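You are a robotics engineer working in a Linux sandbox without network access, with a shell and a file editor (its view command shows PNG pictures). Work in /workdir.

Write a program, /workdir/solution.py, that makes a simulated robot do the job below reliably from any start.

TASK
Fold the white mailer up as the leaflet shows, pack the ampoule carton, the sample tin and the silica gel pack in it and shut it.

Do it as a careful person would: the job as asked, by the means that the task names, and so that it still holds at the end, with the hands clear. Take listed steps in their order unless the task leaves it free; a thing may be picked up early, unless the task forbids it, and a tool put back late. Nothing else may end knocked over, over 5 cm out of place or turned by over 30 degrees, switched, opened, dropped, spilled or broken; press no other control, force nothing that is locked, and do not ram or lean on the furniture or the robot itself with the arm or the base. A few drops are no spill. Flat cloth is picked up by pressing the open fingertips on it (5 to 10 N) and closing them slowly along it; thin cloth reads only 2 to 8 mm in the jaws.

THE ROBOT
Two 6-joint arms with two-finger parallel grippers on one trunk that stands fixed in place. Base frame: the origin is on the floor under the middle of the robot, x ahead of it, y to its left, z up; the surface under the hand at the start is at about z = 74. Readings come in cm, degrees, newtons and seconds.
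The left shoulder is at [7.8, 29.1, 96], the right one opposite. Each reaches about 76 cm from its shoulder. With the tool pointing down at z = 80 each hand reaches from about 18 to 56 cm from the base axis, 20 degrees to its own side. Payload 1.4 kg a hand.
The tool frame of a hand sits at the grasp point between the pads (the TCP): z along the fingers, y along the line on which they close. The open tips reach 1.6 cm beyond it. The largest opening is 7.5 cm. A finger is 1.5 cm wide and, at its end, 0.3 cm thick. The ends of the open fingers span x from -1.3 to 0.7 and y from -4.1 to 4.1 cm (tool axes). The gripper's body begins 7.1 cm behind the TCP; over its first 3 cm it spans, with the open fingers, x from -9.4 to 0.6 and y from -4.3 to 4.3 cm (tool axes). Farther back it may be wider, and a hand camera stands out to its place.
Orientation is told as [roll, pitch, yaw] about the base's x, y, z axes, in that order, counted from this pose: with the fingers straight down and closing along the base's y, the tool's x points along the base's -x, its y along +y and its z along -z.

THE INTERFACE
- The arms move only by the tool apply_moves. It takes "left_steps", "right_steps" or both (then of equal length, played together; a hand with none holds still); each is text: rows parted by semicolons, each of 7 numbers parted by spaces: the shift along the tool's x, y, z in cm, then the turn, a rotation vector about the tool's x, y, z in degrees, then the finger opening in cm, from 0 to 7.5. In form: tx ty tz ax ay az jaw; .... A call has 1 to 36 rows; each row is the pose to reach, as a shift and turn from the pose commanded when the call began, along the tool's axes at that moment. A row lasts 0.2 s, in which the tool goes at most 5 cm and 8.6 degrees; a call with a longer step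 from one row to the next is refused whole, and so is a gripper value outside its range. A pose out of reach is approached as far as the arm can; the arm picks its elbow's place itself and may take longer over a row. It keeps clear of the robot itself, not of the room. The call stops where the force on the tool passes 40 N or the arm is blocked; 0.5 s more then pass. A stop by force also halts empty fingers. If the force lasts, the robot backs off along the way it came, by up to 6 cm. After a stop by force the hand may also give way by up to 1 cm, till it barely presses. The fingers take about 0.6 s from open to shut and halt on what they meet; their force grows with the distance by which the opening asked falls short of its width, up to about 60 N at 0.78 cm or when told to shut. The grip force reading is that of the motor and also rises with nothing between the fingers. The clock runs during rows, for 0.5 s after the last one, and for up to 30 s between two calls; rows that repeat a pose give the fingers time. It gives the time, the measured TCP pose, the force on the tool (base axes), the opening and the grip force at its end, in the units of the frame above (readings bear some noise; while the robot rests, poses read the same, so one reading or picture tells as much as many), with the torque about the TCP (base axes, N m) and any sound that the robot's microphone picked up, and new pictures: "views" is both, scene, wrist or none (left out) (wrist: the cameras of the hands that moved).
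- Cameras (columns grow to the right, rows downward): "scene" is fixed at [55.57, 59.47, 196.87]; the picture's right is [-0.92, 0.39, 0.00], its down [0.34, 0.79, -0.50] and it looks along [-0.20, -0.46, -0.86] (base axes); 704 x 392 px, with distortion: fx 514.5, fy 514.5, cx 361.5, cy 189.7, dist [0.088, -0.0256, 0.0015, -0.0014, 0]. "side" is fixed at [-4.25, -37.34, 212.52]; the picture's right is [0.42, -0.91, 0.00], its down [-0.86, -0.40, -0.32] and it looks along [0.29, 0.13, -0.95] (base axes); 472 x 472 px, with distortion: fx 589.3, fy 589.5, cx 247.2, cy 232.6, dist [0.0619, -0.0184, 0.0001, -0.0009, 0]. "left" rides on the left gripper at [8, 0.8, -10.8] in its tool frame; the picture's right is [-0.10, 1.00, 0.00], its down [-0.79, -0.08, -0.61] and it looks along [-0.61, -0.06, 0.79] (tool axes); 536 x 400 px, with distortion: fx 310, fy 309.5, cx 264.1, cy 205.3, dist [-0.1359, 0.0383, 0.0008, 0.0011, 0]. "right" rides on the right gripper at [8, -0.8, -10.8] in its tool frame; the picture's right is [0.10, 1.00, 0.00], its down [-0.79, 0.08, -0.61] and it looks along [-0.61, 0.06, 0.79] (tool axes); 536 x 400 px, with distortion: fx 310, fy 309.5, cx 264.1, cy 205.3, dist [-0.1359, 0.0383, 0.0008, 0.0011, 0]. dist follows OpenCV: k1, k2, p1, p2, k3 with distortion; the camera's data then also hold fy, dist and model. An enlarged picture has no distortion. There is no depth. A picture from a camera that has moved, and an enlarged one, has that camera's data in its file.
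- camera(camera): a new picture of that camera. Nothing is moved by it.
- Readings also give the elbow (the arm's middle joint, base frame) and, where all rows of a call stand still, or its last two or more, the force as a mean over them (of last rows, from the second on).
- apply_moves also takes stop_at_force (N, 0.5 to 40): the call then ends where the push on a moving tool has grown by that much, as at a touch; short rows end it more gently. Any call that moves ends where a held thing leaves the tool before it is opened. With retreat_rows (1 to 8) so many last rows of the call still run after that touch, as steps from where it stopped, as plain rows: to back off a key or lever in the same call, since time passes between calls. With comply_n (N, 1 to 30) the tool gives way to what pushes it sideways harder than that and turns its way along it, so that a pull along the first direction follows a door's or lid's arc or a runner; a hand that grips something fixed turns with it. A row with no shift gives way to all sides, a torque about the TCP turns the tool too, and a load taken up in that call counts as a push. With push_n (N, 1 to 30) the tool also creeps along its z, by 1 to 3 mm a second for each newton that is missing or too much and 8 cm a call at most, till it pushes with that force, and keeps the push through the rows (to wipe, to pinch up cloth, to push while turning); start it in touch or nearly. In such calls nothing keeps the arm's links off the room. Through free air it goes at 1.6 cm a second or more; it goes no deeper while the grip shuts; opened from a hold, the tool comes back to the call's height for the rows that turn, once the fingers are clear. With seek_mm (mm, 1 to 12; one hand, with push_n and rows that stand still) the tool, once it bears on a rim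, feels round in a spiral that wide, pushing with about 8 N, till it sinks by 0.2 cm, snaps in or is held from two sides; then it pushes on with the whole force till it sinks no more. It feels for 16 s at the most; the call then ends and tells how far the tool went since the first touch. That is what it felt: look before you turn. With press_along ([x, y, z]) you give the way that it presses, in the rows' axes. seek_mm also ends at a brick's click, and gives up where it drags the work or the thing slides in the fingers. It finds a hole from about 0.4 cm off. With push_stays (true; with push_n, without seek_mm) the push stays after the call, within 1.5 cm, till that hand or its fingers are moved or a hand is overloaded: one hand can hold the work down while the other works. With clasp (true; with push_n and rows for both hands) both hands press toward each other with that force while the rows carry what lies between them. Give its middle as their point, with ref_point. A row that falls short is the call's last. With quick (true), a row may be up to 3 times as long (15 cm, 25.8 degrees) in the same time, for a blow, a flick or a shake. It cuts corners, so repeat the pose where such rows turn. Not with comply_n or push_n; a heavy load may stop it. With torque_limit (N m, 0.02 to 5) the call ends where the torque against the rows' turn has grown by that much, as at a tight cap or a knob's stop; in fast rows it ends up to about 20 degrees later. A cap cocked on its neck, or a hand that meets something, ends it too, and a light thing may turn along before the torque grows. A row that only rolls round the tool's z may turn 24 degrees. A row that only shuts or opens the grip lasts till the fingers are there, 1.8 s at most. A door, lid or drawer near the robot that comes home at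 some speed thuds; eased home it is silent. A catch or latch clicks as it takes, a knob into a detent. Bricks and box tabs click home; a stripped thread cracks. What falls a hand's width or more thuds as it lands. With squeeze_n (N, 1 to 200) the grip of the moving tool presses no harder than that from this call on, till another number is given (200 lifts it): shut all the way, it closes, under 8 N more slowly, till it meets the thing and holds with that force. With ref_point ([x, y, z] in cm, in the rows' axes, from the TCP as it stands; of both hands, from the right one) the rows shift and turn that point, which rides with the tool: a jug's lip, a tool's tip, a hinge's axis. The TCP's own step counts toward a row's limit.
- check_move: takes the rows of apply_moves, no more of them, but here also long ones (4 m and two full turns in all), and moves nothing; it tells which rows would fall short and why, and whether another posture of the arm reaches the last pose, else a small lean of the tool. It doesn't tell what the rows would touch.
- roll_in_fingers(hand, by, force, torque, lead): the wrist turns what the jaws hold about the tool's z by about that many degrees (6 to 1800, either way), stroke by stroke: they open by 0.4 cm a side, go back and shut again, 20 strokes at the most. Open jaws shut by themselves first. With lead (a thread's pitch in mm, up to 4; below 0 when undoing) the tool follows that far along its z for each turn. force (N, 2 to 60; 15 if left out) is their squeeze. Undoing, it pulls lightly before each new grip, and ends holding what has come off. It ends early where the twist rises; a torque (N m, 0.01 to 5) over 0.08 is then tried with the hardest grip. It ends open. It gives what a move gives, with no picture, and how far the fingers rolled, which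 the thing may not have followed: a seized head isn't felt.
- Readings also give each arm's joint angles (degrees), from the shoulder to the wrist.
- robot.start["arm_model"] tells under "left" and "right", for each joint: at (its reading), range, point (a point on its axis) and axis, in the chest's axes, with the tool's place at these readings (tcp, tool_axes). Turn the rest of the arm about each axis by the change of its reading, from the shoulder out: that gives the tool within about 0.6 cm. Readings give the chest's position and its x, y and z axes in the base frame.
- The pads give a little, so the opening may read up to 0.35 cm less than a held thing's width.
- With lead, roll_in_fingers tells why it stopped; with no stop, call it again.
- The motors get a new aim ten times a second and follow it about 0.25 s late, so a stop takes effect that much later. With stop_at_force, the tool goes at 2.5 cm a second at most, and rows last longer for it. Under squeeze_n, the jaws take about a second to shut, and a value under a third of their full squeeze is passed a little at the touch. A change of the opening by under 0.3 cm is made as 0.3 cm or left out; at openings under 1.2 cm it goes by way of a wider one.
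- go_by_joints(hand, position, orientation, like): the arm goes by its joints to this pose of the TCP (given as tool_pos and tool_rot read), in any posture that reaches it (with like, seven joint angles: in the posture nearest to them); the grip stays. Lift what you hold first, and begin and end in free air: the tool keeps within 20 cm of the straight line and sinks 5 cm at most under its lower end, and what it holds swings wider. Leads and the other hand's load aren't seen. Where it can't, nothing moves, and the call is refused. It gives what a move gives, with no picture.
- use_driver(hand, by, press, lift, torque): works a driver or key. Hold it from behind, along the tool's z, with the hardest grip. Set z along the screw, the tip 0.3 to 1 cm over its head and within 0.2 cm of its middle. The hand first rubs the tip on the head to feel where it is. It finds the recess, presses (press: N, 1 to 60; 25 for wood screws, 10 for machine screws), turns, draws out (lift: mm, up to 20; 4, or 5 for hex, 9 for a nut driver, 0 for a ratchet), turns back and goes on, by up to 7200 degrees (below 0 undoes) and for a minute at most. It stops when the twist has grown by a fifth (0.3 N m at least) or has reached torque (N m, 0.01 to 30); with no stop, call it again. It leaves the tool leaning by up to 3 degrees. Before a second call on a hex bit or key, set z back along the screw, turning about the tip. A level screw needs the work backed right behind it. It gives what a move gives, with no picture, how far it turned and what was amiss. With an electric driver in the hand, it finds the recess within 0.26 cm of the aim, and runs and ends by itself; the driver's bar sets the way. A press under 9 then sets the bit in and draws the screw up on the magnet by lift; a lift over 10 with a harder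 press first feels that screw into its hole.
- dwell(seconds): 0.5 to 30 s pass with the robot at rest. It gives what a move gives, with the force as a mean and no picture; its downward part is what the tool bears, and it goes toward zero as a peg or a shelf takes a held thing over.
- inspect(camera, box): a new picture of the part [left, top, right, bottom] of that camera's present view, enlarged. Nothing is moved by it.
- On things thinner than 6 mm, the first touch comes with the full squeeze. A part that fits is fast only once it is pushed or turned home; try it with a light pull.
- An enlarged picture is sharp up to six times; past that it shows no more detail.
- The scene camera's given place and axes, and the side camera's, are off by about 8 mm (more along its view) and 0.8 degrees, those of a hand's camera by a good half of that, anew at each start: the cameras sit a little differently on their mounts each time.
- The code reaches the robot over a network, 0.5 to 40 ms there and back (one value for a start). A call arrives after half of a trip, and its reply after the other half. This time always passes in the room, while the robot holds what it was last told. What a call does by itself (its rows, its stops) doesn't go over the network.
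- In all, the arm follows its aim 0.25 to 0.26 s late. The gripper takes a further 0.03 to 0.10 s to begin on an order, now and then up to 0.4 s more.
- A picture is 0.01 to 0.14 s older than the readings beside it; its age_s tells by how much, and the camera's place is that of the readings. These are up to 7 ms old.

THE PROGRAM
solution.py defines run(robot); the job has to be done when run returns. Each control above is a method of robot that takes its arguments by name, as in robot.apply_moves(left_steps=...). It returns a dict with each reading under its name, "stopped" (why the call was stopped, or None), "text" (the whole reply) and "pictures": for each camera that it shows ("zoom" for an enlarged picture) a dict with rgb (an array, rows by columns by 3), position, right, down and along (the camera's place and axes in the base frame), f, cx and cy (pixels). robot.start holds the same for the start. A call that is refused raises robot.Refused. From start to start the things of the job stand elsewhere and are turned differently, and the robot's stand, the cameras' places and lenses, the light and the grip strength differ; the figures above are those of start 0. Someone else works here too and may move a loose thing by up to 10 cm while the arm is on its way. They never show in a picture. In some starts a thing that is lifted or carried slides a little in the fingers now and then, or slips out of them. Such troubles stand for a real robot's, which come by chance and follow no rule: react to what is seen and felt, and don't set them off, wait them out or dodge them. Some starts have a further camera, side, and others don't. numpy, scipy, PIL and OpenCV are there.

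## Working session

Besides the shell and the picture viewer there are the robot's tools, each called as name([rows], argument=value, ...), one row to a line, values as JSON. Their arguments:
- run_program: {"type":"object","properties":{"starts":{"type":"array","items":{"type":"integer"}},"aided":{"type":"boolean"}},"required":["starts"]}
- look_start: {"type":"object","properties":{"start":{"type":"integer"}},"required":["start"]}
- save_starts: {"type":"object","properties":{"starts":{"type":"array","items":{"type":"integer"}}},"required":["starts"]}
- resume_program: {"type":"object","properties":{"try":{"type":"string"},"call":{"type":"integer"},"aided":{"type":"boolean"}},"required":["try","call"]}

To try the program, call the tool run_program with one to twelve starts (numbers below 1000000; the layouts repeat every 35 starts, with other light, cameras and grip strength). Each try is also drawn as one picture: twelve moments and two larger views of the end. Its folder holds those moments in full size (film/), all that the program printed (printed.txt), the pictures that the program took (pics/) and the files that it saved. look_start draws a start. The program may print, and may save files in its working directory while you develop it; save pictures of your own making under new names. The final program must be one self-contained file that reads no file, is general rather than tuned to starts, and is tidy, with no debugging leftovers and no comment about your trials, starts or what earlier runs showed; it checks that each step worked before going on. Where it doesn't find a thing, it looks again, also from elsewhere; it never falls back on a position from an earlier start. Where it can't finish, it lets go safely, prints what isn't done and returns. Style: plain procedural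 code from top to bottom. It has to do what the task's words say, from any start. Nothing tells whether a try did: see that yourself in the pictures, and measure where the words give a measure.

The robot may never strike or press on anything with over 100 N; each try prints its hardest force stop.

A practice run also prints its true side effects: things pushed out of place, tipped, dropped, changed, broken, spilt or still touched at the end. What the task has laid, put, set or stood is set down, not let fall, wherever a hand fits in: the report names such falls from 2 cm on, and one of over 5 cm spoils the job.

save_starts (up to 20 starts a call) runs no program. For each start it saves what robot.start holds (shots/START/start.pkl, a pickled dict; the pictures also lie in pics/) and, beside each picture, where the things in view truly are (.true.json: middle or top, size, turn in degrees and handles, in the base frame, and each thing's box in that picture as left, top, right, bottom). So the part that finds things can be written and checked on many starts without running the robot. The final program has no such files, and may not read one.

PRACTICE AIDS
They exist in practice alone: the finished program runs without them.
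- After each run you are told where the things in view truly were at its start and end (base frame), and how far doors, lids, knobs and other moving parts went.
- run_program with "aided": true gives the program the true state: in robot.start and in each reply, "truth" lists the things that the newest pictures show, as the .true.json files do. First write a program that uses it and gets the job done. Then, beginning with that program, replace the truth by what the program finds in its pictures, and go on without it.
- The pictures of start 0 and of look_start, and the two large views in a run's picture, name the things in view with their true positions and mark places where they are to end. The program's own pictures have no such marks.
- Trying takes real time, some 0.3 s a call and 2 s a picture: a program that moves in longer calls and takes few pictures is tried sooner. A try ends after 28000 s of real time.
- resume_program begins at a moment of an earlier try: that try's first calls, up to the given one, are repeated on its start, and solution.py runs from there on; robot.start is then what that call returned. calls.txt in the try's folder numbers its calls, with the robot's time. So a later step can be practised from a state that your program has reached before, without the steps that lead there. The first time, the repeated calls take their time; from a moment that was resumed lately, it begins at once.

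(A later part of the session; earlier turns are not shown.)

run_program(starts=[1012,1013,1014,1015,1016,1017,1018,1019], aided=true)

```text
start 1012: the program ran to its end; ended at 860 s after 590 calls; force stops 0; side effects: none; picture: runs/125_start1012/film.png
truly, at the start (base frame, cm): white mailer middle [46.0, 14.5, 74.1], turned -62.0 degrees; ampoule carton middle [37.4, 48.8, 74.8], turned -89.0 degrees; white mailer inside top [46.4, 14.7, 74.3], turned -62.0 degrees; sample tin middle [53.5, 40.1, 74.8], turned 93.0 degrees; silica gel pack middle [43.2, -20.6, 74.8], turned 103.0 degrees; white mailer left front ear middle [32.6, 20.5, 74.1], turned to -0.0 degrees (shut 90.0, open 0.0); white mailer left wall top middle [38.4, 28.8, 74.1], turned to 0.0 degrees (shut 90.0, open 0.0); white mailer left inner wall middle [36.8, 31.9, 74.1], turned to 0.0 degrees (shut 90.0, open 0.0); white mailer left outer wall middle [40.1, 25.6, 74.1], turned to -0.0 degrees (shut 90.0, open 0.0); white mailer front wall middle [38.0, 10.2, 74.1], turned to 0.0 degrees (shut 90.0, open 0.0); white mailer right front ear middle [43.6, 0.0, 74.1], turned to -0.0 degrees (shut 90.0, open 0.0); white mailer left back ear middle [48.5, 29.0, 74.1], turned to 0.0 degrees (shut 90.0, open 0.0); white mailer right outer wall middle [52.0, 3.4, 74.1], turned to -0.0 degrees (shut 90.0, open 0.0); white mailer back wall middle [54.1, 18.8, 74.1], turned to -0.0 degrees (shut 90.0, open 0.0); white mailer right wall top middle [53.7, 0.2, 74.1], turned to 0.0 degrees (shut 90.0, open 0.0); white mailer right inner wall middle [55.3, -2.9, 74.1], turned to 0.0 degrees (shut 90.0, open 0.0)
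truly, at the end (base frame, cm): white mailer middle [34.9, 3.5, 74.1], turned -87.0 degrees; ampoule carton middle [35.3, 2.6, 75.1], turned -177.0 degrees; sample tin middle [34.7, 7.3, 75.1], turned -13.0 degrees; silica gel pack middle [35.4, -1.6, 75.1], turned -178.0 degrees; white mailer left wall top middle [34.5, 12.5, 80.7], turned to 81.6 degrees (shut 90.0, open 0.0); white mailer right wall top middle [35.4, -5.5, 80.7], turned to 81.0 degrees (shut 90.0, open 0.0); white mailer left outer wall middle [34.5, 12.8, 77.4], turned to 89.6 degrees (shut 90.0, open 0.0); white mailer right front ear middle [32.0, -5.7, 77.3], turned to 89.5 degrees (shut 90.0, open 0.0); white mailer left front ear middle [31.2, 12.3, 77.3], turned to 89.5 degrees (shut 90.0, open 0.0); white mailer left inner wall middle [34.5, 12.1, 77.6], turned to 97.7 degrees (shut 90.0, open 0.0); white mailer left lid wing middle [34.6, 11.1, 78.1], turned to 103.2 degrees (shut 90.0, open 0.0); white mailer right outer wall middle [35.4, -5.8, 77.4], turned to 89.6 degrees (shut 90.0, open 0.0); white mailer right lid wing middle [35.4, -4.6, 78.0], turned to 91.5 degrees (shut 90.0, open 0.0); white mailer right inner wall middle [35.3, -5.1, 77.6], turned to 98.3 degrees (shut 90.0, open 0.0); white mailer left back ear middle [37.7, 12.7, 77.2], turned to 89.5 degrees (shut 90.0, open 0.0); white mailer right back ear middle [38.6, -5.3, 77.2], turned to 89.5 degrees (shut 90.0, open 0.0)
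truly, parts that move: white mailer left front ear turns from 90 (shut) to 0 (open) degrees: -0 at the start, -77.3 to 153.6 on the way, 89.5 at the end; white mailer left wall top turns from 90 (shut) to 0 (open) degrees: 0 at the start, 0 to 91.8 on the way, 81.6 at the end; white mailer left inner wall turns from 90 (shut) to 0 (open) degrees: 0 at the start, 0 to 108.6 on the way, 97.7 at the end; white mailer left outer wall turns from 90 (shut) to 0 (open) degrees: -0 at the start, -0.4 to 90.4 on the way, 89.6 at the end; white mailer front wall turns from 90 (shut) to 0 (open) degrees: 0 at the start, 0 to 161.1 on the way, 89.2 at the end; white mailer right front ear turns from 90 (shut) to 0 (open) degrees: -0 at the start, -77.3 to 154.5 on the way, 89.5 at the end; white mailer left back ear turns from 90 (shut) to 0 (open) degrees: 0 at the start, -75.6 to 150.8 on the way, 89.5 at the end; white mailer right outer wall turns from 90 (shut) to 0 (open) degrees: -0 at the start, -0 to 91.7 on the way, 89.6 at the end
35 pinch/raise_side t554 [ 39.4   6.3 -91.4] 457/644  feR96(true 90) OR85(true 90) 
36 raise_side/fold_side t557 [ 39.4   6.3 -91.5] 406/575  feR96(true 90) OR85(true 90) 
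DONE locked 10 t 858.6

start 1013: the program ran to its end; ended at 855 s after 586 calls; force stops 0; side effects: none; picture: runs/125_start1013/film.png
truly, at the start (base frame, cm): white mailer middle [42.4, -9.6, 74.1], turned -77.0 degrees; ampoule carton middle [39.5, 29.0, 74.8], turned 124.0 degrees; white mailer inside top [42.8, -9.5, 74.3], turned -77.0 degrees; sample tin middle [34.0, 19.9, 74.8], turned -68.0 degrees; silica gel pack middle [50.1, -42.6, 74.8], turned 103.0 degrees; white mailer right front ear middle [36.2, -23.0, 74.1], turned to -0.0 degrees (shut 90.0, open 0.0); white mailer left inner wall middle [38.0, 9.6, 74.1], turned to 0.0 degrees (shut 90.0, open 0.0); white mailer right outer wall middle [45.2, -21.9, 74.1], turned to -0.0 degrees (shut 90.0, open 0.0); white mailer left wall top middle [38.8, 6.2, 74.1], turned to 0.0 degrees (shut 90.0, open 0.0); white mailer right wall top middle [46.0, -25.4, 74.1], turned to 0.0 degrees (shut 90.0, open 0.0); white mailer front wall middle [33.5, -11.6, 74.1], turned to 0.0 degrees (shut 90.0, open 0.0); white mailer left front ear middle [31.0, -0.3, 74.1], turned to -0.0 degrees (shut 90.0, open 0.0); white mailer left outer wall middle [39.6, 2.7, 74.1], turned to -0.0 degrees (shut 90.0, open 0.0); white mailer right inner wall middle [46.8, -28.8, 74.1], turned to 0.0 degrees (shut 90.0, open 0.0); white mailer right back ear middle [53.8, -19.0, 74.1], turned to 0.0 degrees (shut 90.0, open 0.0); white mailer left back ear middle [48.6, 3.7, 74.1], turned to 0.0 degrees (shut 90.0, open 0.0)
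truly, at the end (base frame, cm): white mailer middle [33.8, -0.7, 74.1], turned -87.0 degrees; ampoule carton middle [33.9, -1.8, 75.1], turned -178.0 degrees; white mailer inside top [34.2, -0.6, 74.3], turned -87.0 degrees; sample tin middle [33.6, 2.9, 75.1], turned -136.0 degrees; silica gel pack middle [34.0, -6.5, 75.1], turned -176.0 degrees; white mailer left wall top middle [33.2, 8.3, 80.7], turned to 81.9 degrees (shut 90.0, open 0.0); white mailer right wall top middle [34.3, -9.7, 80.7], turned to 81.9 degrees (shut 90.0, open 0.0); white mailer left outer wall middle [33.2, 8.7, 77.4], turned to 89.6 degrees (shut 90.0, open 0.0); white mailer left front ear middle [29.9, 8.1, 77.3], turned to 89.5 degrees (shut 90.0, open 0.0); white mailer right front ear middle [31.0, -9.9, 77.3], turned to 89.5 degrees (shut 90.0, open 0.0); white mailer left inner wall middle [33.2, 8.0, 77.5], turned to 97.4 degrees (shut 90.0, open 0.0); white mailer left lid wing middle [33.4, 7.0, 78.1], turned to 103.2 degrees (shut 90.0, open 0.0); white mailer right outer wall middle [34.3, -10.0, 77.4], turned to 89.6 degrees (shut 90.0, open 0.0); white mailer right lid wing middle [34.3, -8.8, 78.0], turned to 90.8 degrees (shut 90.0, open 0.0); white mailer left back ear middle [36.4, 8.5, 77.2], turned to 89.5 degrees (shut 90.0, open 0.0); white mailer right inner wall middle [34.3, -9.3, 77.5], turned to 97.4 degrees (shut 90.0, open 0.0)
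truly, parts that move: white mailer right front ear turns from 90 (shut) to 0 (open) degrees: -0 at the start, -76.9 to 155.6 on the way, 89.5 at the end; white mailer left inner wall turns from 90 (shut) to 0 (open) degrees: 0 at the start, -0.1 to 109.4 on the way, 97.4 at the end; white mailer right outer wall turns from 90 (shut) to 0 (open) degrees: -0 at the start, -0 to 90.4 on the way, 89.6 at the end; white mailer left wall top turns from 90 (shut) to 0 (open) degrees: 0 at the start, -0.2 to 99.3 on the way, 81.9 at the end; white mailer right wall top turns from 90 (shut) to 0 (open) degrees: 0 at the start, 0 to 98.9 on the way, 81.9 at the end; white mailer front wall turns from 90 (shut) to 0 (open) degrees: 0 at the start, 0 to 161 on the way, 89.3 at the end; white mailer left front ear turns from 90 (shut) to 0 (open) degrees: -0 at the start, -76.9 to 156.9 on the way, 89.5 at the end; white mailer left outer wall turns from 90 (shut) to 0 (open) degrees: -0 at the start, -0.4 to 90.4 on the way, 89.6 at the end
DONE locked 10 t 854.6

start 1014: the program ran to its end; ended at 874 s after 589 calls; force stops 0; side effects: none; picture: runs/125_start1014/film.png
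truly, at the start (base frame, cm): white mailer middle [30.7, -6.6, 74.1], turned -102.0 degrees; ampoule carton middle [58.4, 9.2, 74.8], turned 164.0 degrees; white mailer inside top [31.1, -6.6, 74.3], turned -102.0 degrees; sample tin middle [50.8, 27.5, 74.8], turned -59.0 degrees; silica gel pack middle [34.2, -35.2, 74.8], turned 8.0 degrees; white mailer left front ear middle [24.2, 6.6, 74.1], turned to -0.0 degrees (shut 90.0, open 0.0); white mailer right outer wall middle [28.2, -18.9, 74.1], turned to -0.0 degrees (shut 90.0, open 0.0); white mailer right wall top middle [27.5, -22.4, 74.1], turned to 0.0 degrees (shut 90.0, open 0.0); white mailer left outer wall middle [33.2, 5.8, 74.1], turned to -0.0 degrees (shut 90.0, open 0.0); white mailer left wall top middle [33.9, 9.3, 74.1], turned to 0.0 degrees (shut 90.0, open 0.0); white mailer right inner wall middle [26.8, -25.9, 74.1], turned to 0.0 degrees (shut 90.0, open 0.0); white mailer left inner wall middle [34.6, 12.7, 74.1], turned to 0.0 degrees (shut 90.0, open 0.0); white mailer right back ear middle [37.2, -19.8, 74.1], turned to 0.0 degrees (shut 90.0, open 0.0); white mailer right front ear middle [19.5, -16.2, 74.1], turned to -0.0 degrees (shut 90.0, open 0.0); white mailer front wall middle [21.8, -4.7, 74.1], turned to 0.0 degrees (shut 90.0, open 0.0); white mailer back wall middle [39.7, -8.4, 74.1], turned to -0.0 degrees (shut 90.0, open 0.0)
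truly, at the end (base frame, cm): white mailer middle [35.8, 0.1, 74.1], turned -86.0 degrees; ampoule carton middle [36.1, -0.6, 75.1], turned -174.0 degrees; white mailer inside top [36.2, 0.1, 74.3], turned -86.0 degrees; white mailer left wall top middle [35.1, 9.1, 80.7], turned to 81.8 degrees (shut 90.0, open 0.0); white mailer right wall top middle [36.5, -8.9, 80.7], turned to 81.3 degrees (shut 90.0, open 0.0); white mailer left outer wall middle [35.1, 9.4, 77.4], turned to 89.6 degrees (shut 90.0, open 0.0); white mailer right front ear middle [33.2, -9.2, 77.3], turned to 89.5 degrees (shut 90.0, open 0.0); white mailer left front ear middle [31.8, 8.8, 77.3], turned to 89.5 degrees (shut 90.0, open 0.0); white mailer left inner wall middle [35.1, 8.7, 77.5], turned to 97.5 degrees (shut 90.0, open 0.0); white mailer left lid wing middle [35.3, 7.7, 78.1], turned to 103.2 degrees (shut 90.0, open 0.0); white mailer right outer wall middle [36.5, -9.2, 77.4], turned to 89.6 degrees (shut 90.0, open 0.0); white mailer right lid wing middle [36.5, -8.0, 78.0], turned to 91.8 degrees (shut 90.0, open 0.0); white mailer right inner wall middle [36.4, -8.5, 77.6], turned to 98.0 degrees (shut 90.0, open 0.0); white mailer left back ear middle [38.3, 9.3, 77.2], turned to 89.5 degrees (shut 90.0, open 0.0); white mailer right back ear middle [39.7, -8.7, 77.2], turned to 89.5 degrees (shut 90.0, open 0.0); white mailer lid middle [35.8, 0.1, 80.4], turned to 91.1 degrees (shut 90.0, open 0.0)
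truly, parts that move: white mailer left front ear turns from 90 (shut) to 0 (open) degrees: -0 at the start, -76.5 to 151.8 on the way, 89.5 at the end; white mailer right outer wall turns from 90 (shut) to 0 (open) degrees: -0 at the start, -0 to 91.5 on the way, 89.6 at the end; white mailer right wall top turns from 90 (shut) to 0 (open) degrees: 0 at the start, 0 to 98.3 on the way, 81.3 at the end; white mailer left outer wall turns from 90 (shut) to 0 (open) degrees: -0 at the start, -0.1 to 90.4 on the way, 89.6 at the end; white mailer left wall top turns from 90 (shut) to 0 (open) degrees: 0 at the start, -0.1 to 99 on the way, 81.8 at the end; white mailer right inner wall turns from 90 (shut) to 0 (open) degrees: 0 at the start, 0 to 107.5 on the way, 98 at the end; white mailer left inner wall turns from 90 (shut) to 0 (open) degrees: 0 at the start, -0.1 to 108.7 on the way, 97.5 at the end; white mailer right back ear turns from 90 (shut) to 0 (open) degrees: 0 at the start, -76.5 to 149.5 on the way, 89.5 at the end
DONE locked 10 t 873.3

start 1015: the program ran to its end; ended at 837 s after 579 calls; force stops 0; side effects: none; picture: runs/125_start1015/film.png
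truly, at the start (base frame, cm): white mailer middle [37.6, 0.4, 74.1], turned -152.0 degrees; ampoule carton middle [34.7, 28.0, 74.8], turned -133.0 degrees; white mailer inside top [37.8, 0.0, 74.3], turned -152.0 degrees; sample tin middle [55.9, 26.4, 74.8], turned 60.0 degrees; silica gel pack middle [29.2, -33.9, 74.8], turned 155.0 degrees; white mailer right back ear middle [31.5, -13.0, 74.1], turned to 0.0 degrees (shut 90.0, open 0.0); white mailer right outer wall middle [26.5, -5.5, 74.1], turned to -0.0 degrees (shut 90.0, open 0.0); white mailer right wall top middle [23.3, -7.1, 74.1], turned to -0.0 degrees (shut 90.0, open 0.0); white mailer back wall middle [41.9, -7.7, 74.1], turned to -0.0 degrees (shut 90.0, open 0.0); white mailer right lid wing middle [36.7, -20.7, 74.1], turned to 0.0 degrees (shut 90.0, open 0.0); white mailer right inner wall middle [20.2, -8.8, 74.1], turned to -0.0 degrees (shut 90.0, open 0.0); white mailer lid middle [46.1, -15.7, 74.1], turned to -0.0 degrees (shut 90.0, open 0.0); white mailer right front ear middle [23.2, 3.0, 74.1], turned to -0.0 degrees (shut 90.0, open 0.0); white mailer left front ear middle [43.7, 13.8, 74.1], turned to -0.0 degrees (shut 90.0, open 0.0); white mailer front wall middle [33.4, 8.5, 74.1], turned to 0.0 degrees (shut 90.0, open 0.0); white mailer left back ear middle [52.1, -2.2, 74.1], turned to 0.0 degrees (shut 90.0, open 0.0)
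truly, at the end (base frame, cm): white mailer middle [35.5, 0.6, 74.1], turned -88.0 degrees; ampoule carton middle [35.4, -0.3, 75.1], turned -179.0 degrees; white mailer inside top [35.9, 0.7, 74.3], turned -88.0 degrees; silica gel pack middle [35.6, -4.5, 75.1], turned -178.0 degrees; white mailer left wall top middle [35.1, 9.7, 80.7], turned to 81.9 degrees (shut 90.0, open 0.0); white mailer right wall top middle [35.8, -8.4, 80.7], turned to 82.5 degrees (shut 90.0, open 0.0); white mailer left outer wall middle [35.1, 10.0, 77.4], turned to 89.6 degrees (shut 90.0, open 0.0); white mailer right front ear middle [32.5, -8.5, 77.3], turned to 89.5 degrees (shut 90.0, open 0.0); white mailer left front ear middle [31.8, 9.5, 77.3], turned to 89.5 degrees (shut 90.0, open 0.0); white mailer left inner wall middle [35.1, 9.3, 77.5], turned to 97.4 degrees (shut 90.0, open 0.0); white mailer right outer wall middle [35.9, -8.7, 77.4], turned to 89.6 degrees (shut 90.0, open 0.0); white mailer left lid wing middle [35.2, 8.3, 78.1], turned to 103.2 degrees (shut 90.0, open 0.0); white mailer right lid wing middle [35.9, -7.5, 78.0], turned to 91.1 degrees (shut 90.0, open 0.0); white mailer right inner wall middle [35.8, -8.0, 77.5], turned to 96.8 degrees (shut 90.0, open 0.0); white mailer left back ear middle [38.3, 9.8, 77.2], turned to 89.5 degrees (shut 90.0, open 0.0); white mailer right back ear middle [39.0, -8.2, 77.2], turned to 89.5 degrees (shut 90.0, open 0.0)
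truly, parts that move: white mailer right back ear turns from 90 (shut) to 0 (open) degrees: 0 at the start, -78.9 to 148.6 on the way, 89.5 at the end; white mailer right outer wall turns from 90 (shut) to 0 (open) degrees: -0 at the start, -0 to 90.8 on the way, 89.6 at the end; white mailer right wall top turns from 90 (shut) to 0 (open) degrees: -0 at the start, -0 to 99.2 on the way, 82.5 at the end; white mailer back wall turns from 90 (shut) to 0 (open) degrees: -0 at the start, -0.4 to 161.7 on the way, 91.2 at the end; white mailer right lid wing turns from 90 (shut) to 0 (open) degrees: 0 at the start, 0 to 172 on the way, 91.1 at the end; white mailer right inner wall turns from 90 (shut) to 0 (open) degrees: -0 at the start, -0 to 106.2 on the way, 96.8 at the end; white mailer lid turns from 90 (shut) to 0 (open) degrees: -0 at the start, -71.5 to 91.1 on the way, 91.1 at the end; white mailer right front ear turns from 90 (shut) to 0 (open) degrees: -0 at the start, -75.5 to 156.8 on the way, 89.5 at the end
DONE locked 10 t 835.8

start 1016: the program ran to its end; ended at 843 s after 580 calls; force stops 0; side effects: none; picture: runs/125_start1016/film.png
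truly, at the start (base frame, cm): white mailer middle [36.1, -10.2, 74.1], turned -78.0 degrees; ampoule carton middle [46.9, 23.2, 74.8], turned -1.0 degrees; white mailer inside top [36.5, -10.1, 74.3], turned -78.0 degrees; sample tin middle [59.8, 26.1, 74.8], turned -101.0 degrees; silica gel pack middle [54.1, -26.4, 74.8], turned -64.0 degrees; white mailer left inner wall middle [31.9, 9.1, 74.1], turned to 0.0 degrees (shut 90.0, open 0.0); white mailer left wall top middle [32.6, 5.6, 74.1], turned to 0.0 degrees (shut 90.0, open 0.0); white mailer left outer wall middle [33.4, 2.1, 74.1], turned to -0.0 degrees (shut 90.0, open 0.0); white mailer left back ear middle [42.4, 3.1, 74.1], turned to 0.0 degrees (shut 90.0, open 0.0); white mailer left front ear middle [24.8, -0.7, 74.1], turned to -0.0 degrees (shut 90.0, open 0.0); white mailer front wall middle [27.1, -12.1, 74.1], turned to 0.0 degrees (shut 90.0, open 0.0); white mailer right front ear middle [29.7, -23.5, 74.1], turned to -0.0 degrees (shut 90.0, open 0.0); white mailer right outer wall middle [38.7, -22.5, 74.1], turned to -0.0 degrees (shut 90.0, open 0.0); white mailer left lid wing middle [51.6, 4.0, 74.1], turned to 0.0 degrees (shut 90.0, open 0.0); white mailer right wall top middle [39.5, -26.0, 74.1], turned to 0.0 degrees (shut 90.0, open 0.0); white mailer back wall middle [45.0, -8.2, 74.1], turned to -0.0 degrees (shut 90.0, open 0.0)
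truly, at the end (base frame, cm): white mailer middle [35.5, -0.3, 74.1], turned -83.0 degrees; ampoule carton middle [35.6, -1.3, 75.1], turned 8.0 degrees; white mailer inside top [35.9, -0.3, 74.3], turned -83.0 degrees; sample tin middle [35.2, 3.3, 75.1], turned 175.0 degrees; silica gel pack middle [36.0, -5.9, 75.1], turned 5.0 degrees; white mailer left wall top middle [34.5, 8.7, 80.7], turned to 82.1 degrees (shut 90.0, open 0.0); white mailer right wall top middle [36.6, -9.3, 80.7], turned to 82.1 degrees (shut 90.0, open 0.0); white mailer left outer wall middle [34.5, 9.0, 77.4], turned to 89.6 degrees (shut 90.0, open 0.0); white mailer left inner wall middle [34.5, 8.3, 77.5], turned to 97.3 degrees (shut 90.0, open 0.0); white mailer left front ear middle [31.2, 8.3, 77.3], turned to 89.5 degrees (shut 90.0, open 0.0); white mailer left lid wing middle [34.7, 7.3, 78.1], turned to 103.2 degrees (shut 90.0, open 0.0); white mailer right outer wall middle [36.6, -9.6, 77.4], turned to 89.6 degrees (shut 90.0, open 0.0); white mailer right lid wing middle [36.6, -8.4, 78.0], turned to 91.2 degrees (shut 90.0, open 0.0); white mailer right inner wall middle [36.5, -8.9, 77.5], turned to 97.2 degrees (shut 90.0, open 0.0); white mailer left back ear middle [37.7, 9.0, 77.2], turned to 89.5 degrees (shut 90.0, open 0.0); white mailer right back ear middle [39.8, -8.9, 77.2], turned to 89.5 degrees (shut 90.0, open 0.0)
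truly, parts that move: white mailer left inner wall turns from 90 (shut) to 0 (open) degrees: 0 at the start, 0 to 107.9 on the way, 97.3 at the end; white mailer left wall top turns from 90 (shut) to 0 (open) degrees: 0 at the start, -0.2 to 99.1 on the way, 82.1 at the end; white mailer left outer wall turns from 90 (shut) to 0 (open) degrees: -0 at the start, -0 to 90.4 on the way, 89.6 at the end; white mailer left back ear turns from 90 (shut) to 0 (open) degrees: 0 at the start, -77.1 to 151.2 on the way, 89.5 at the end; white mailer left front ear turns from 90 (shut) to 0 (open) degrees: -0 at the start, -76 to 153.4 on the way, 89.5 at the end; white mailer front wall turns from 90 (shut) to 0 (open) degrees: 0 at the start, 0 to 160.7 on the way, 89.2 at the end; white mailer right front ear turns from 90 (shut) to 0 (open) degrees: -0 at the start, -76 to 157.6 on the way, 89.5 at the end; white mailer right outer wall turns from 90 (shut) to 0 (open) degrees: -0 at the start, -0 to 90.5 on the way, 89.6 at the end
DONE locked 10 t 842.0

start 1017: the program ran to its end; ended at 857 s after 581 calls; force stops 0; side effects: none; picture: runs/125_start1017/film.png
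truly, at the start (base frame, cm): white mailer middle [41.6, -16.5, 74.1], turned -97.0 degrees; ampoule carton middle [41.0, 29.3, 74.8], turned 174.0 degrees; white mailer inside top [42.0, -16.5, 74.3], turned -97.0 degrees; sample tin middle [33.6, 12.2, 74.8], turned 120.0 degrees; silica gel pack middle [49.9, -41.7, 74.8], turned 112.0 degrees; white mailer front wall middle [32.5, -15.3, 74.1], turned to 0.0 degrees (shut 90.0, open 0.0); white mailer right front ear middle [31.2, -26.9, 74.1], turned to -0.0 degrees (shut 90.0, open 0.0); white mailer right outer wall middle [40.0, -29.0, 74.1], turned to -0.0 degrees (shut 90.0, open 0.0); white mailer left inner wall middle [44.0, 3.1, 74.1], turned to 0.0 degrees (shut 90.0, open 0.0); white mailer left front ear middle [34.1, -3.8, 74.1], turned to -0.0 degrees (shut 90.0, open 0.0); white mailer right wall top middle [39.6, -32.5, 74.1], turned to 0.0 degrees (shut 90.0, open 0.0); white mailer left wall top middle [43.6, -0.4, 74.1], turned to 0.0 degrees (shut 90.0, open 0.0); white mailer back wall middle [50.7, -17.6, 74.1], turned to -0.0 degrees (shut 90.0, open 0.0); white mailer left outer wall middle [43.1, -3.9, 74.1], turned to -0.0 degrees (shut 90.0, open 0.0); white mailer right inner wall middle [39.2, -36.0, 74.1], turned to 0.0 degrees (shut 90.0, open 0.0); white mailer right back ear middle [49.1, -29.1, 74.1], turned to 0.0 degrees (shut 90.0, open 0.0)
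truly, at the end (base frame, cm): white mailer middle [36.0, -1.2, 74.1], turned -83.0 degrees; white mailer inside top [36.4, -1.2, 74.3], turned -83.0 degrees; sample tin middle [35.7, 3.0, 75.1], turned 78.0 degrees; silica gel pack middle [37.4, -6.4, 75.1], turned -170.0 degrees; white mailer left wall top middle [35.0, 7.7, 80.7], turned to 81.6 degrees (shut 90.0, open 0.0); white mailer right wall top middle [37.0, -10.2, 80.7], turned to 82.1 degrees (shut 90.0, open 0.0); white mailer left outer wall middle [34.9, 8.1, 77.4], turned to 89.6 degrees (shut 90.0, open 0.0); white mailer right front ear middle [33.7, -10.6, 77.3], turned to 89.5 degrees (shut 90.0, open 0.0); white mailer left front ear middle [31.7, 7.4, 77.3], turned to 89.5 degrees (shut 90.0, open 0.0); white mailer left inner wall middle [35.0, 7.4, 77.6], turned to 97.7 degrees (shut 90.0, open 0.0); white mailer left lid wing middle [35.2, 6.4, 78.1], turned to 103.2 degrees (shut 90.0, open 0.0); white mailer right outer wall middle [37.1, -10.5, 77.4], turned to 89.6 degrees (shut 90.0, open 0.0); white mailer right lid wing middle [37.0, -9.3, 78.0], turned to 90.8 degrees (shut 90.0, open 0.0); white mailer right inner wall middle [37.0, -9.8, 77.5], turned to 97.2 degrees (shut 90.0, open 0.0); white mailer left back ear middle [38.1, 8.1, 77.2], turned to 89.5 degrees (shut 90.0, open 0.0); white mailer right back ear middle [40.2, -9.8, 77.2], turned to 89.5 degrees (shut 90.0, open 0.0)
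truly, parts that move: white mailer front wall turns from 90 (shut) to 0 (open) degrees: 0 at the start, 0 to 160.9 on the way, 89.2 at the end; white mailer right front ear turns from 90 (shut) to 0 (open) degrees: -0 at the start, -76.5 to 156.5 on the way, 89.5 at the end; white mailer right outer wall turns from 90 (shut) to 0 (open) degrees: -0 at the start, -0 to 91.6 on the way, 89.6 at the end; white mailer left inner wall turns from 90 (shut) to 0 (open) degrees: 0 at the start, -0.1 to 106.8 on the way, 97.7 at the end; white mailer left front ear turns from 90 (shut) to 0 (open) degrees: -0 at the start, -76.5 to 151.3 on the way, 89.5 at the end; white mailer right wall top turns from 90 (shut) to 0 (open) degrees: 0 at the start, 0 to 99.2 on the way, 82.1 at the end; white mailer left wall top turns from 90 (shut) to 0 (open) degrees: 0 at the start, -0.1 to 99 on the way, 81.6 at the end; white mailer back wall turns from 90 (shut) to 0 (open) degrees: -0 at the start, -0.4 to 161.4 on the way, 91.2 at the end
34 raise_side/fold_side t517 [ 38.5  -2.3 -91.5] 426/572  feR90(true 97) beR90(true 96) 
DONE locked 10 t 855.9

start 1018: the program ran to its end; ended at 854 s after 585 calls; force stops 0; side effects: none; picture: runs/125_start1018/film.png
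truly, at the start (base frame, cm): white mailer middle [40.8, 3.2, 74.1], turned -106.0 degrees; ampoule carton middle [58.6, 25.2, 74.8], turned 49.0 degrees; white mailer inside top [41.2, 3.1, 74.3], turned -106.0 degrees; sample tin middle [36.6, 25.4, 74.8], turned -91.0 degrees; silica gel pack middle [53.1, -31.8, 74.8], turned -75.0 degrees; white mailer right front ear middle [29.0, -5.6, 74.1], turned to -0.0 degrees (shut 90.0, open 0.0); white mailer right outer wall middle [37.4, -9.0, 74.1], turned to -0.0 degrees (shut 90.0, open 0.0); white mailer right wall top middle [36.4, -12.4, 74.1], turned to 0.0 degrees (shut 90.0, open 0.0); white mailer right inner wall middle [35.5, -15.8, 74.1], turned to 0.0 degrees (shut 90.0, open 0.0); white mailer right back ear middle [46.3, -10.5, 74.1], turned to 0.0 degrees (shut 90.0, open 0.0); white mailer front wall middle [32.0, 5.6, 74.1], turned to 0.0 degrees (shut 90.0, open 0.0); white mailer left front ear middle [35.2, 16.8, 74.1], turned to -0.0 degrees (shut 90.0, open 0.0); white mailer back wall middle [49.6, 0.7, 74.1], turned to -0.0 degrees (shut 90.0, open 0.0); white mailer right lid wing middle [55.5, -12.0, 74.1], turned to 0.0 degrees (shut 90.0, open 0.0); white mailer left outer wall middle [44.2, 15.3, 74.1], turned to -0.0 degrees (shut 90.0, open 0.0); white mailer left wall top middle [45.1, 18.8, 74.1], turned to 0.0 degrees (shut 90.0, open 0.0)
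truly, at the end (base frame, cm): white mailer middle [37.7, 3.0, 74.1], turned -85.0 degrees; ampoule carton middle [38.1, 1.9, 75.1], turned 5.0 degrees; white mailer inside top [38.1, 3.0, 74.3], turned -85.0 degrees; sample tin middle [37.4, 6.7, 75.1], turned 164.0 degrees; silica gel pack middle [38.2, -2.1, 75.1], turned 4.0 degrees; white mailer left wall top middle [36.9, 12.0, 80.7], turned to 83.7 degrees (shut 90.0, open 0.0); white mailer right wall top middle [38.5, -6.0, 80.7], turned to 83.2 degrees (shut 90.0, open 0.0); white mailer left outer wall middle [36.9, 12.3, 77.4], turned to 89.6 degrees (shut 90.0, open 0.0); white mailer left front ear middle [33.6, 11.7, 77.3], turned to 89.5 degrees (shut 90.0, open 0.0); white mailer right front ear middle [35.2, -6.3, 77.3], turned to 89.5 degrees (shut 90.0, open 0.0); white mailer left inner wall middle [37.0, 11.6, 77.5], turned to 95.6 degrees (shut 90.0, open 0.0); white mailer left lid wing middle [37.1, 10.6, 78.1], turned to 103.2 degrees (shut 90.0, open 0.0); white mailer right outer wall middle [38.5, -6.3, 77.4], turned to 89.6 degrees (shut 90.0, open 0.0); white mailer left back ear middle [40.1, 12.3, 77.2], turned to 89.5 degrees (shut 90.0, open 0.0); white mailer right lid wing middle [38.5, -5.1, 78.0], turned to 91.0 degrees (shut 90.0, open 0.0); white mailer right inner wall middle [38.5, -5.6, 77.5], turned to 96.1 degrees (shut 90.0, open 0.0)
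truly, parts that move: white mailer right front ear turns from 90 (shut) to 0 (open) degrees: -0 at the start, -76.7 to 154.6 on the way, 89.5 at the end; white mailer right outer wall turns from 90 (shut) to 0 (open) degrees: -0 at the start, -0 to 90.8 on the way, 89.6 at the end; white mailer right wall top turns from 90 (shut) to 0 (open) degrees: 0 at the start, 0 to 99.1 on the way, 83.2 at the end; white mailer right inner wall turns from 90 (shut) to 0 (open) degrees: 0 at the start, 0 to 105.2 on the way, 96.1 at the end; white mailer right back ear turns from 90 (shut) to 0 (open) degrees: 0 at the start, -78.9 to 149.9 on the way, 89.5 at the end; white mailer front wall turns from 90 (shut) to 0 (open) degrees: 0 at the start, 0 to 161 on the way, 89.2 at the end; white mailer left front ear turns from 90 (shut) to 0 (open) degrees: -0 at the start, -76.7 to 153.4 on the way, 89.5 at the end; white mailer back wall turns from 90 (shut) to 0 (open) degrees: -0 at the start, -0.5 to 161.8 on the way, 91.2 at the end
DONE locked 10 t 852.7

start 1019: the program ran to its end; ended at 819 s after 556 calls; force stops 0; side effects: none; picture: runs/125_start1019/film.png
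truly, at the start (base frame, cm): white mailer middle [31.0, 14.0, 74.1], turned -98.0 degrees; ampoule carton middle [34.2, 42.7, 74.8], turned -104.0 degrees; white mailer inside top [31.3, 13.9, 74.3], turned -98.0 degrees; sample tin middle [55.2, 39.4, 74.8], turned 9.0 degrees; silica gel pack middle [44.2, -21.0, 74.8], turned 21.0 degrees; white mailer right outer wall middle [29.1, 1.5, 74.1], turned to -0.0 degrees (shut 90.0, open 0.0); white mailer right wall top middle [28.6, -2.1, 74.1], turned to 0.0 degrees (shut 90.0, open 0.0); white mailer right inner wall middle [28.0, -5.5, 74.1], turned to 0.0 degrees (shut 90.0, open 0.0); white mailer right front ear middle [20.3, 3.8, 74.1], turned to -0.0 degrees (shut 90.0, open 0.0); white mailer right back ear middle [38.2, 1.1, 74.1], turned to 0.0 degrees (shut 90.0, open 0.0); white mailer left wall top middle [33.3, 30.0, 74.1], turned to 0.0 degrees (shut 90.0, open 0.0); white mailer left outer wall middle [32.8, 26.4, 74.1], turned to -0.0 degrees (shut 90.0, open 0.0); white mailer left inner wall middle [33.9, 33.5, 74.1], turned to 0.0 degrees (shut 90.0, open 0.0); white mailer left front ear middle [23.7, 26.8, 74.1], turned to -0.0 degrees (shut 90.0, open 0.0); white mailer left back ear middle [41.6, 24.1, 74.1], turned to 0.0 degrees (shut 90.0, open 0.0); white mailer front wall middle [21.9, 15.3, 74.1], turned to 0.0 degrees (shut 90.0, open 0.0)
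truly, at the end (base frame, cm): white mailer middle [34.2, 3.6, 74.1], turned -89.0 degrees; ampoule carton middle [34.3, 2.6, 75.1], turned -179.0 degrees; sample tin middle [34.1, 7.3, 75.1], turned -100.0 degrees; silica gel pack middle [34.5, -1.6, 75.1], turned -180.0 degrees; white mailer left wall top middle [34.1, 12.6, 80.7], turned to 81.3 degrees (shut 90.0, open 0.0); white mailer right wall top middle [34.3, -5.4, 80.7], turned to 81.0 degrees (shut 90.0, open 0.0); white mailer left outer wall middle [34.0, 12.9, 77.4], turned to 89.6 degrees (shut 90.0, open 0.0); white mailer left front ear middle [30.7, 12.5, 77.3], turned to 89.5 degrees (shut 90.0, open 0.0); white mailer right front ear middle [31.0, -5.5, 77.3], turned to 89.5 degrees (shut 90.0, open 0.0); white mailer left inner wall middle [34.1, 12.2, 77.6], turned to 98.0 degrees (shut 90.0, open 0.0); white mailer left lid wing middle [34.1, 11.2, 78.1], turned to 103.2 degrees (shut 90.0, open 0.0); white mailer right outer wall middle [34.3, -5.8, 77.4], turned to 89.6 degrees (shut 90.0, open 0.0); white mailer right lid wing middle [34.4, -4.6, 78.0], turned to 91.2 degrees (shut 90.0, open 0.0); white mailer right inner wall middle [34.3, -5.0, 77.6], turned to 98.3 degrees (shut 90.0, open 0.0); white mailer left back ear middle [37.3, 12.7, 77.2], turned to 89.5 degrees (shut 90.0, open 0.0); white mailer lid middle [34.2, 3.6, 80.4], turned to 91.1 degrees (shut 90.0, open 0.0)
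truly, parts that move: white mailer right outer wall turns from 90 (shut) to 0 (open) degrees: -0 at the start, -0 to 90.4 on the way, 89.6 at the end; white mailer right wall top turns from 90 (shut) to 0 (open) degrees: 0 at the start, -0.1 to 98.9 on the way, 81 at the end; white mailer right inner wall turns from 90 (shut) to 0 (open) degrees: 0 at the start, 0 to 106.6 on the way, 98.3 at the end; white mailer right front ear turns from 90 (shut) to 0 (open) degrees: -0 at the start, -76.6 to 155.6 on the way, 89.5 at the end; white mailer right back ear turns from 90 (shut) to 0 (open) degrees: 0 at the start, -78.7 to 148.8 on the way, 89.5 at the end; white mailer left wall top turns from 90 (shut) to 0 (open) degrees: 0 at the start, -0.2 to 98.8 on the way, 81.3 at the end; white mailer left outer wall turns from 90 (shut) to 0 (open) degrees: -0 at the start, -0.6 to 90.4 on the way, 89.6 at the end; white mailer left inner wall turns from 90 (shut) to 0 (open) degrees: 0 at the start, -0.2 to 104.7 on the way, 98 at the end
DONE locked 10 t 818.3
```

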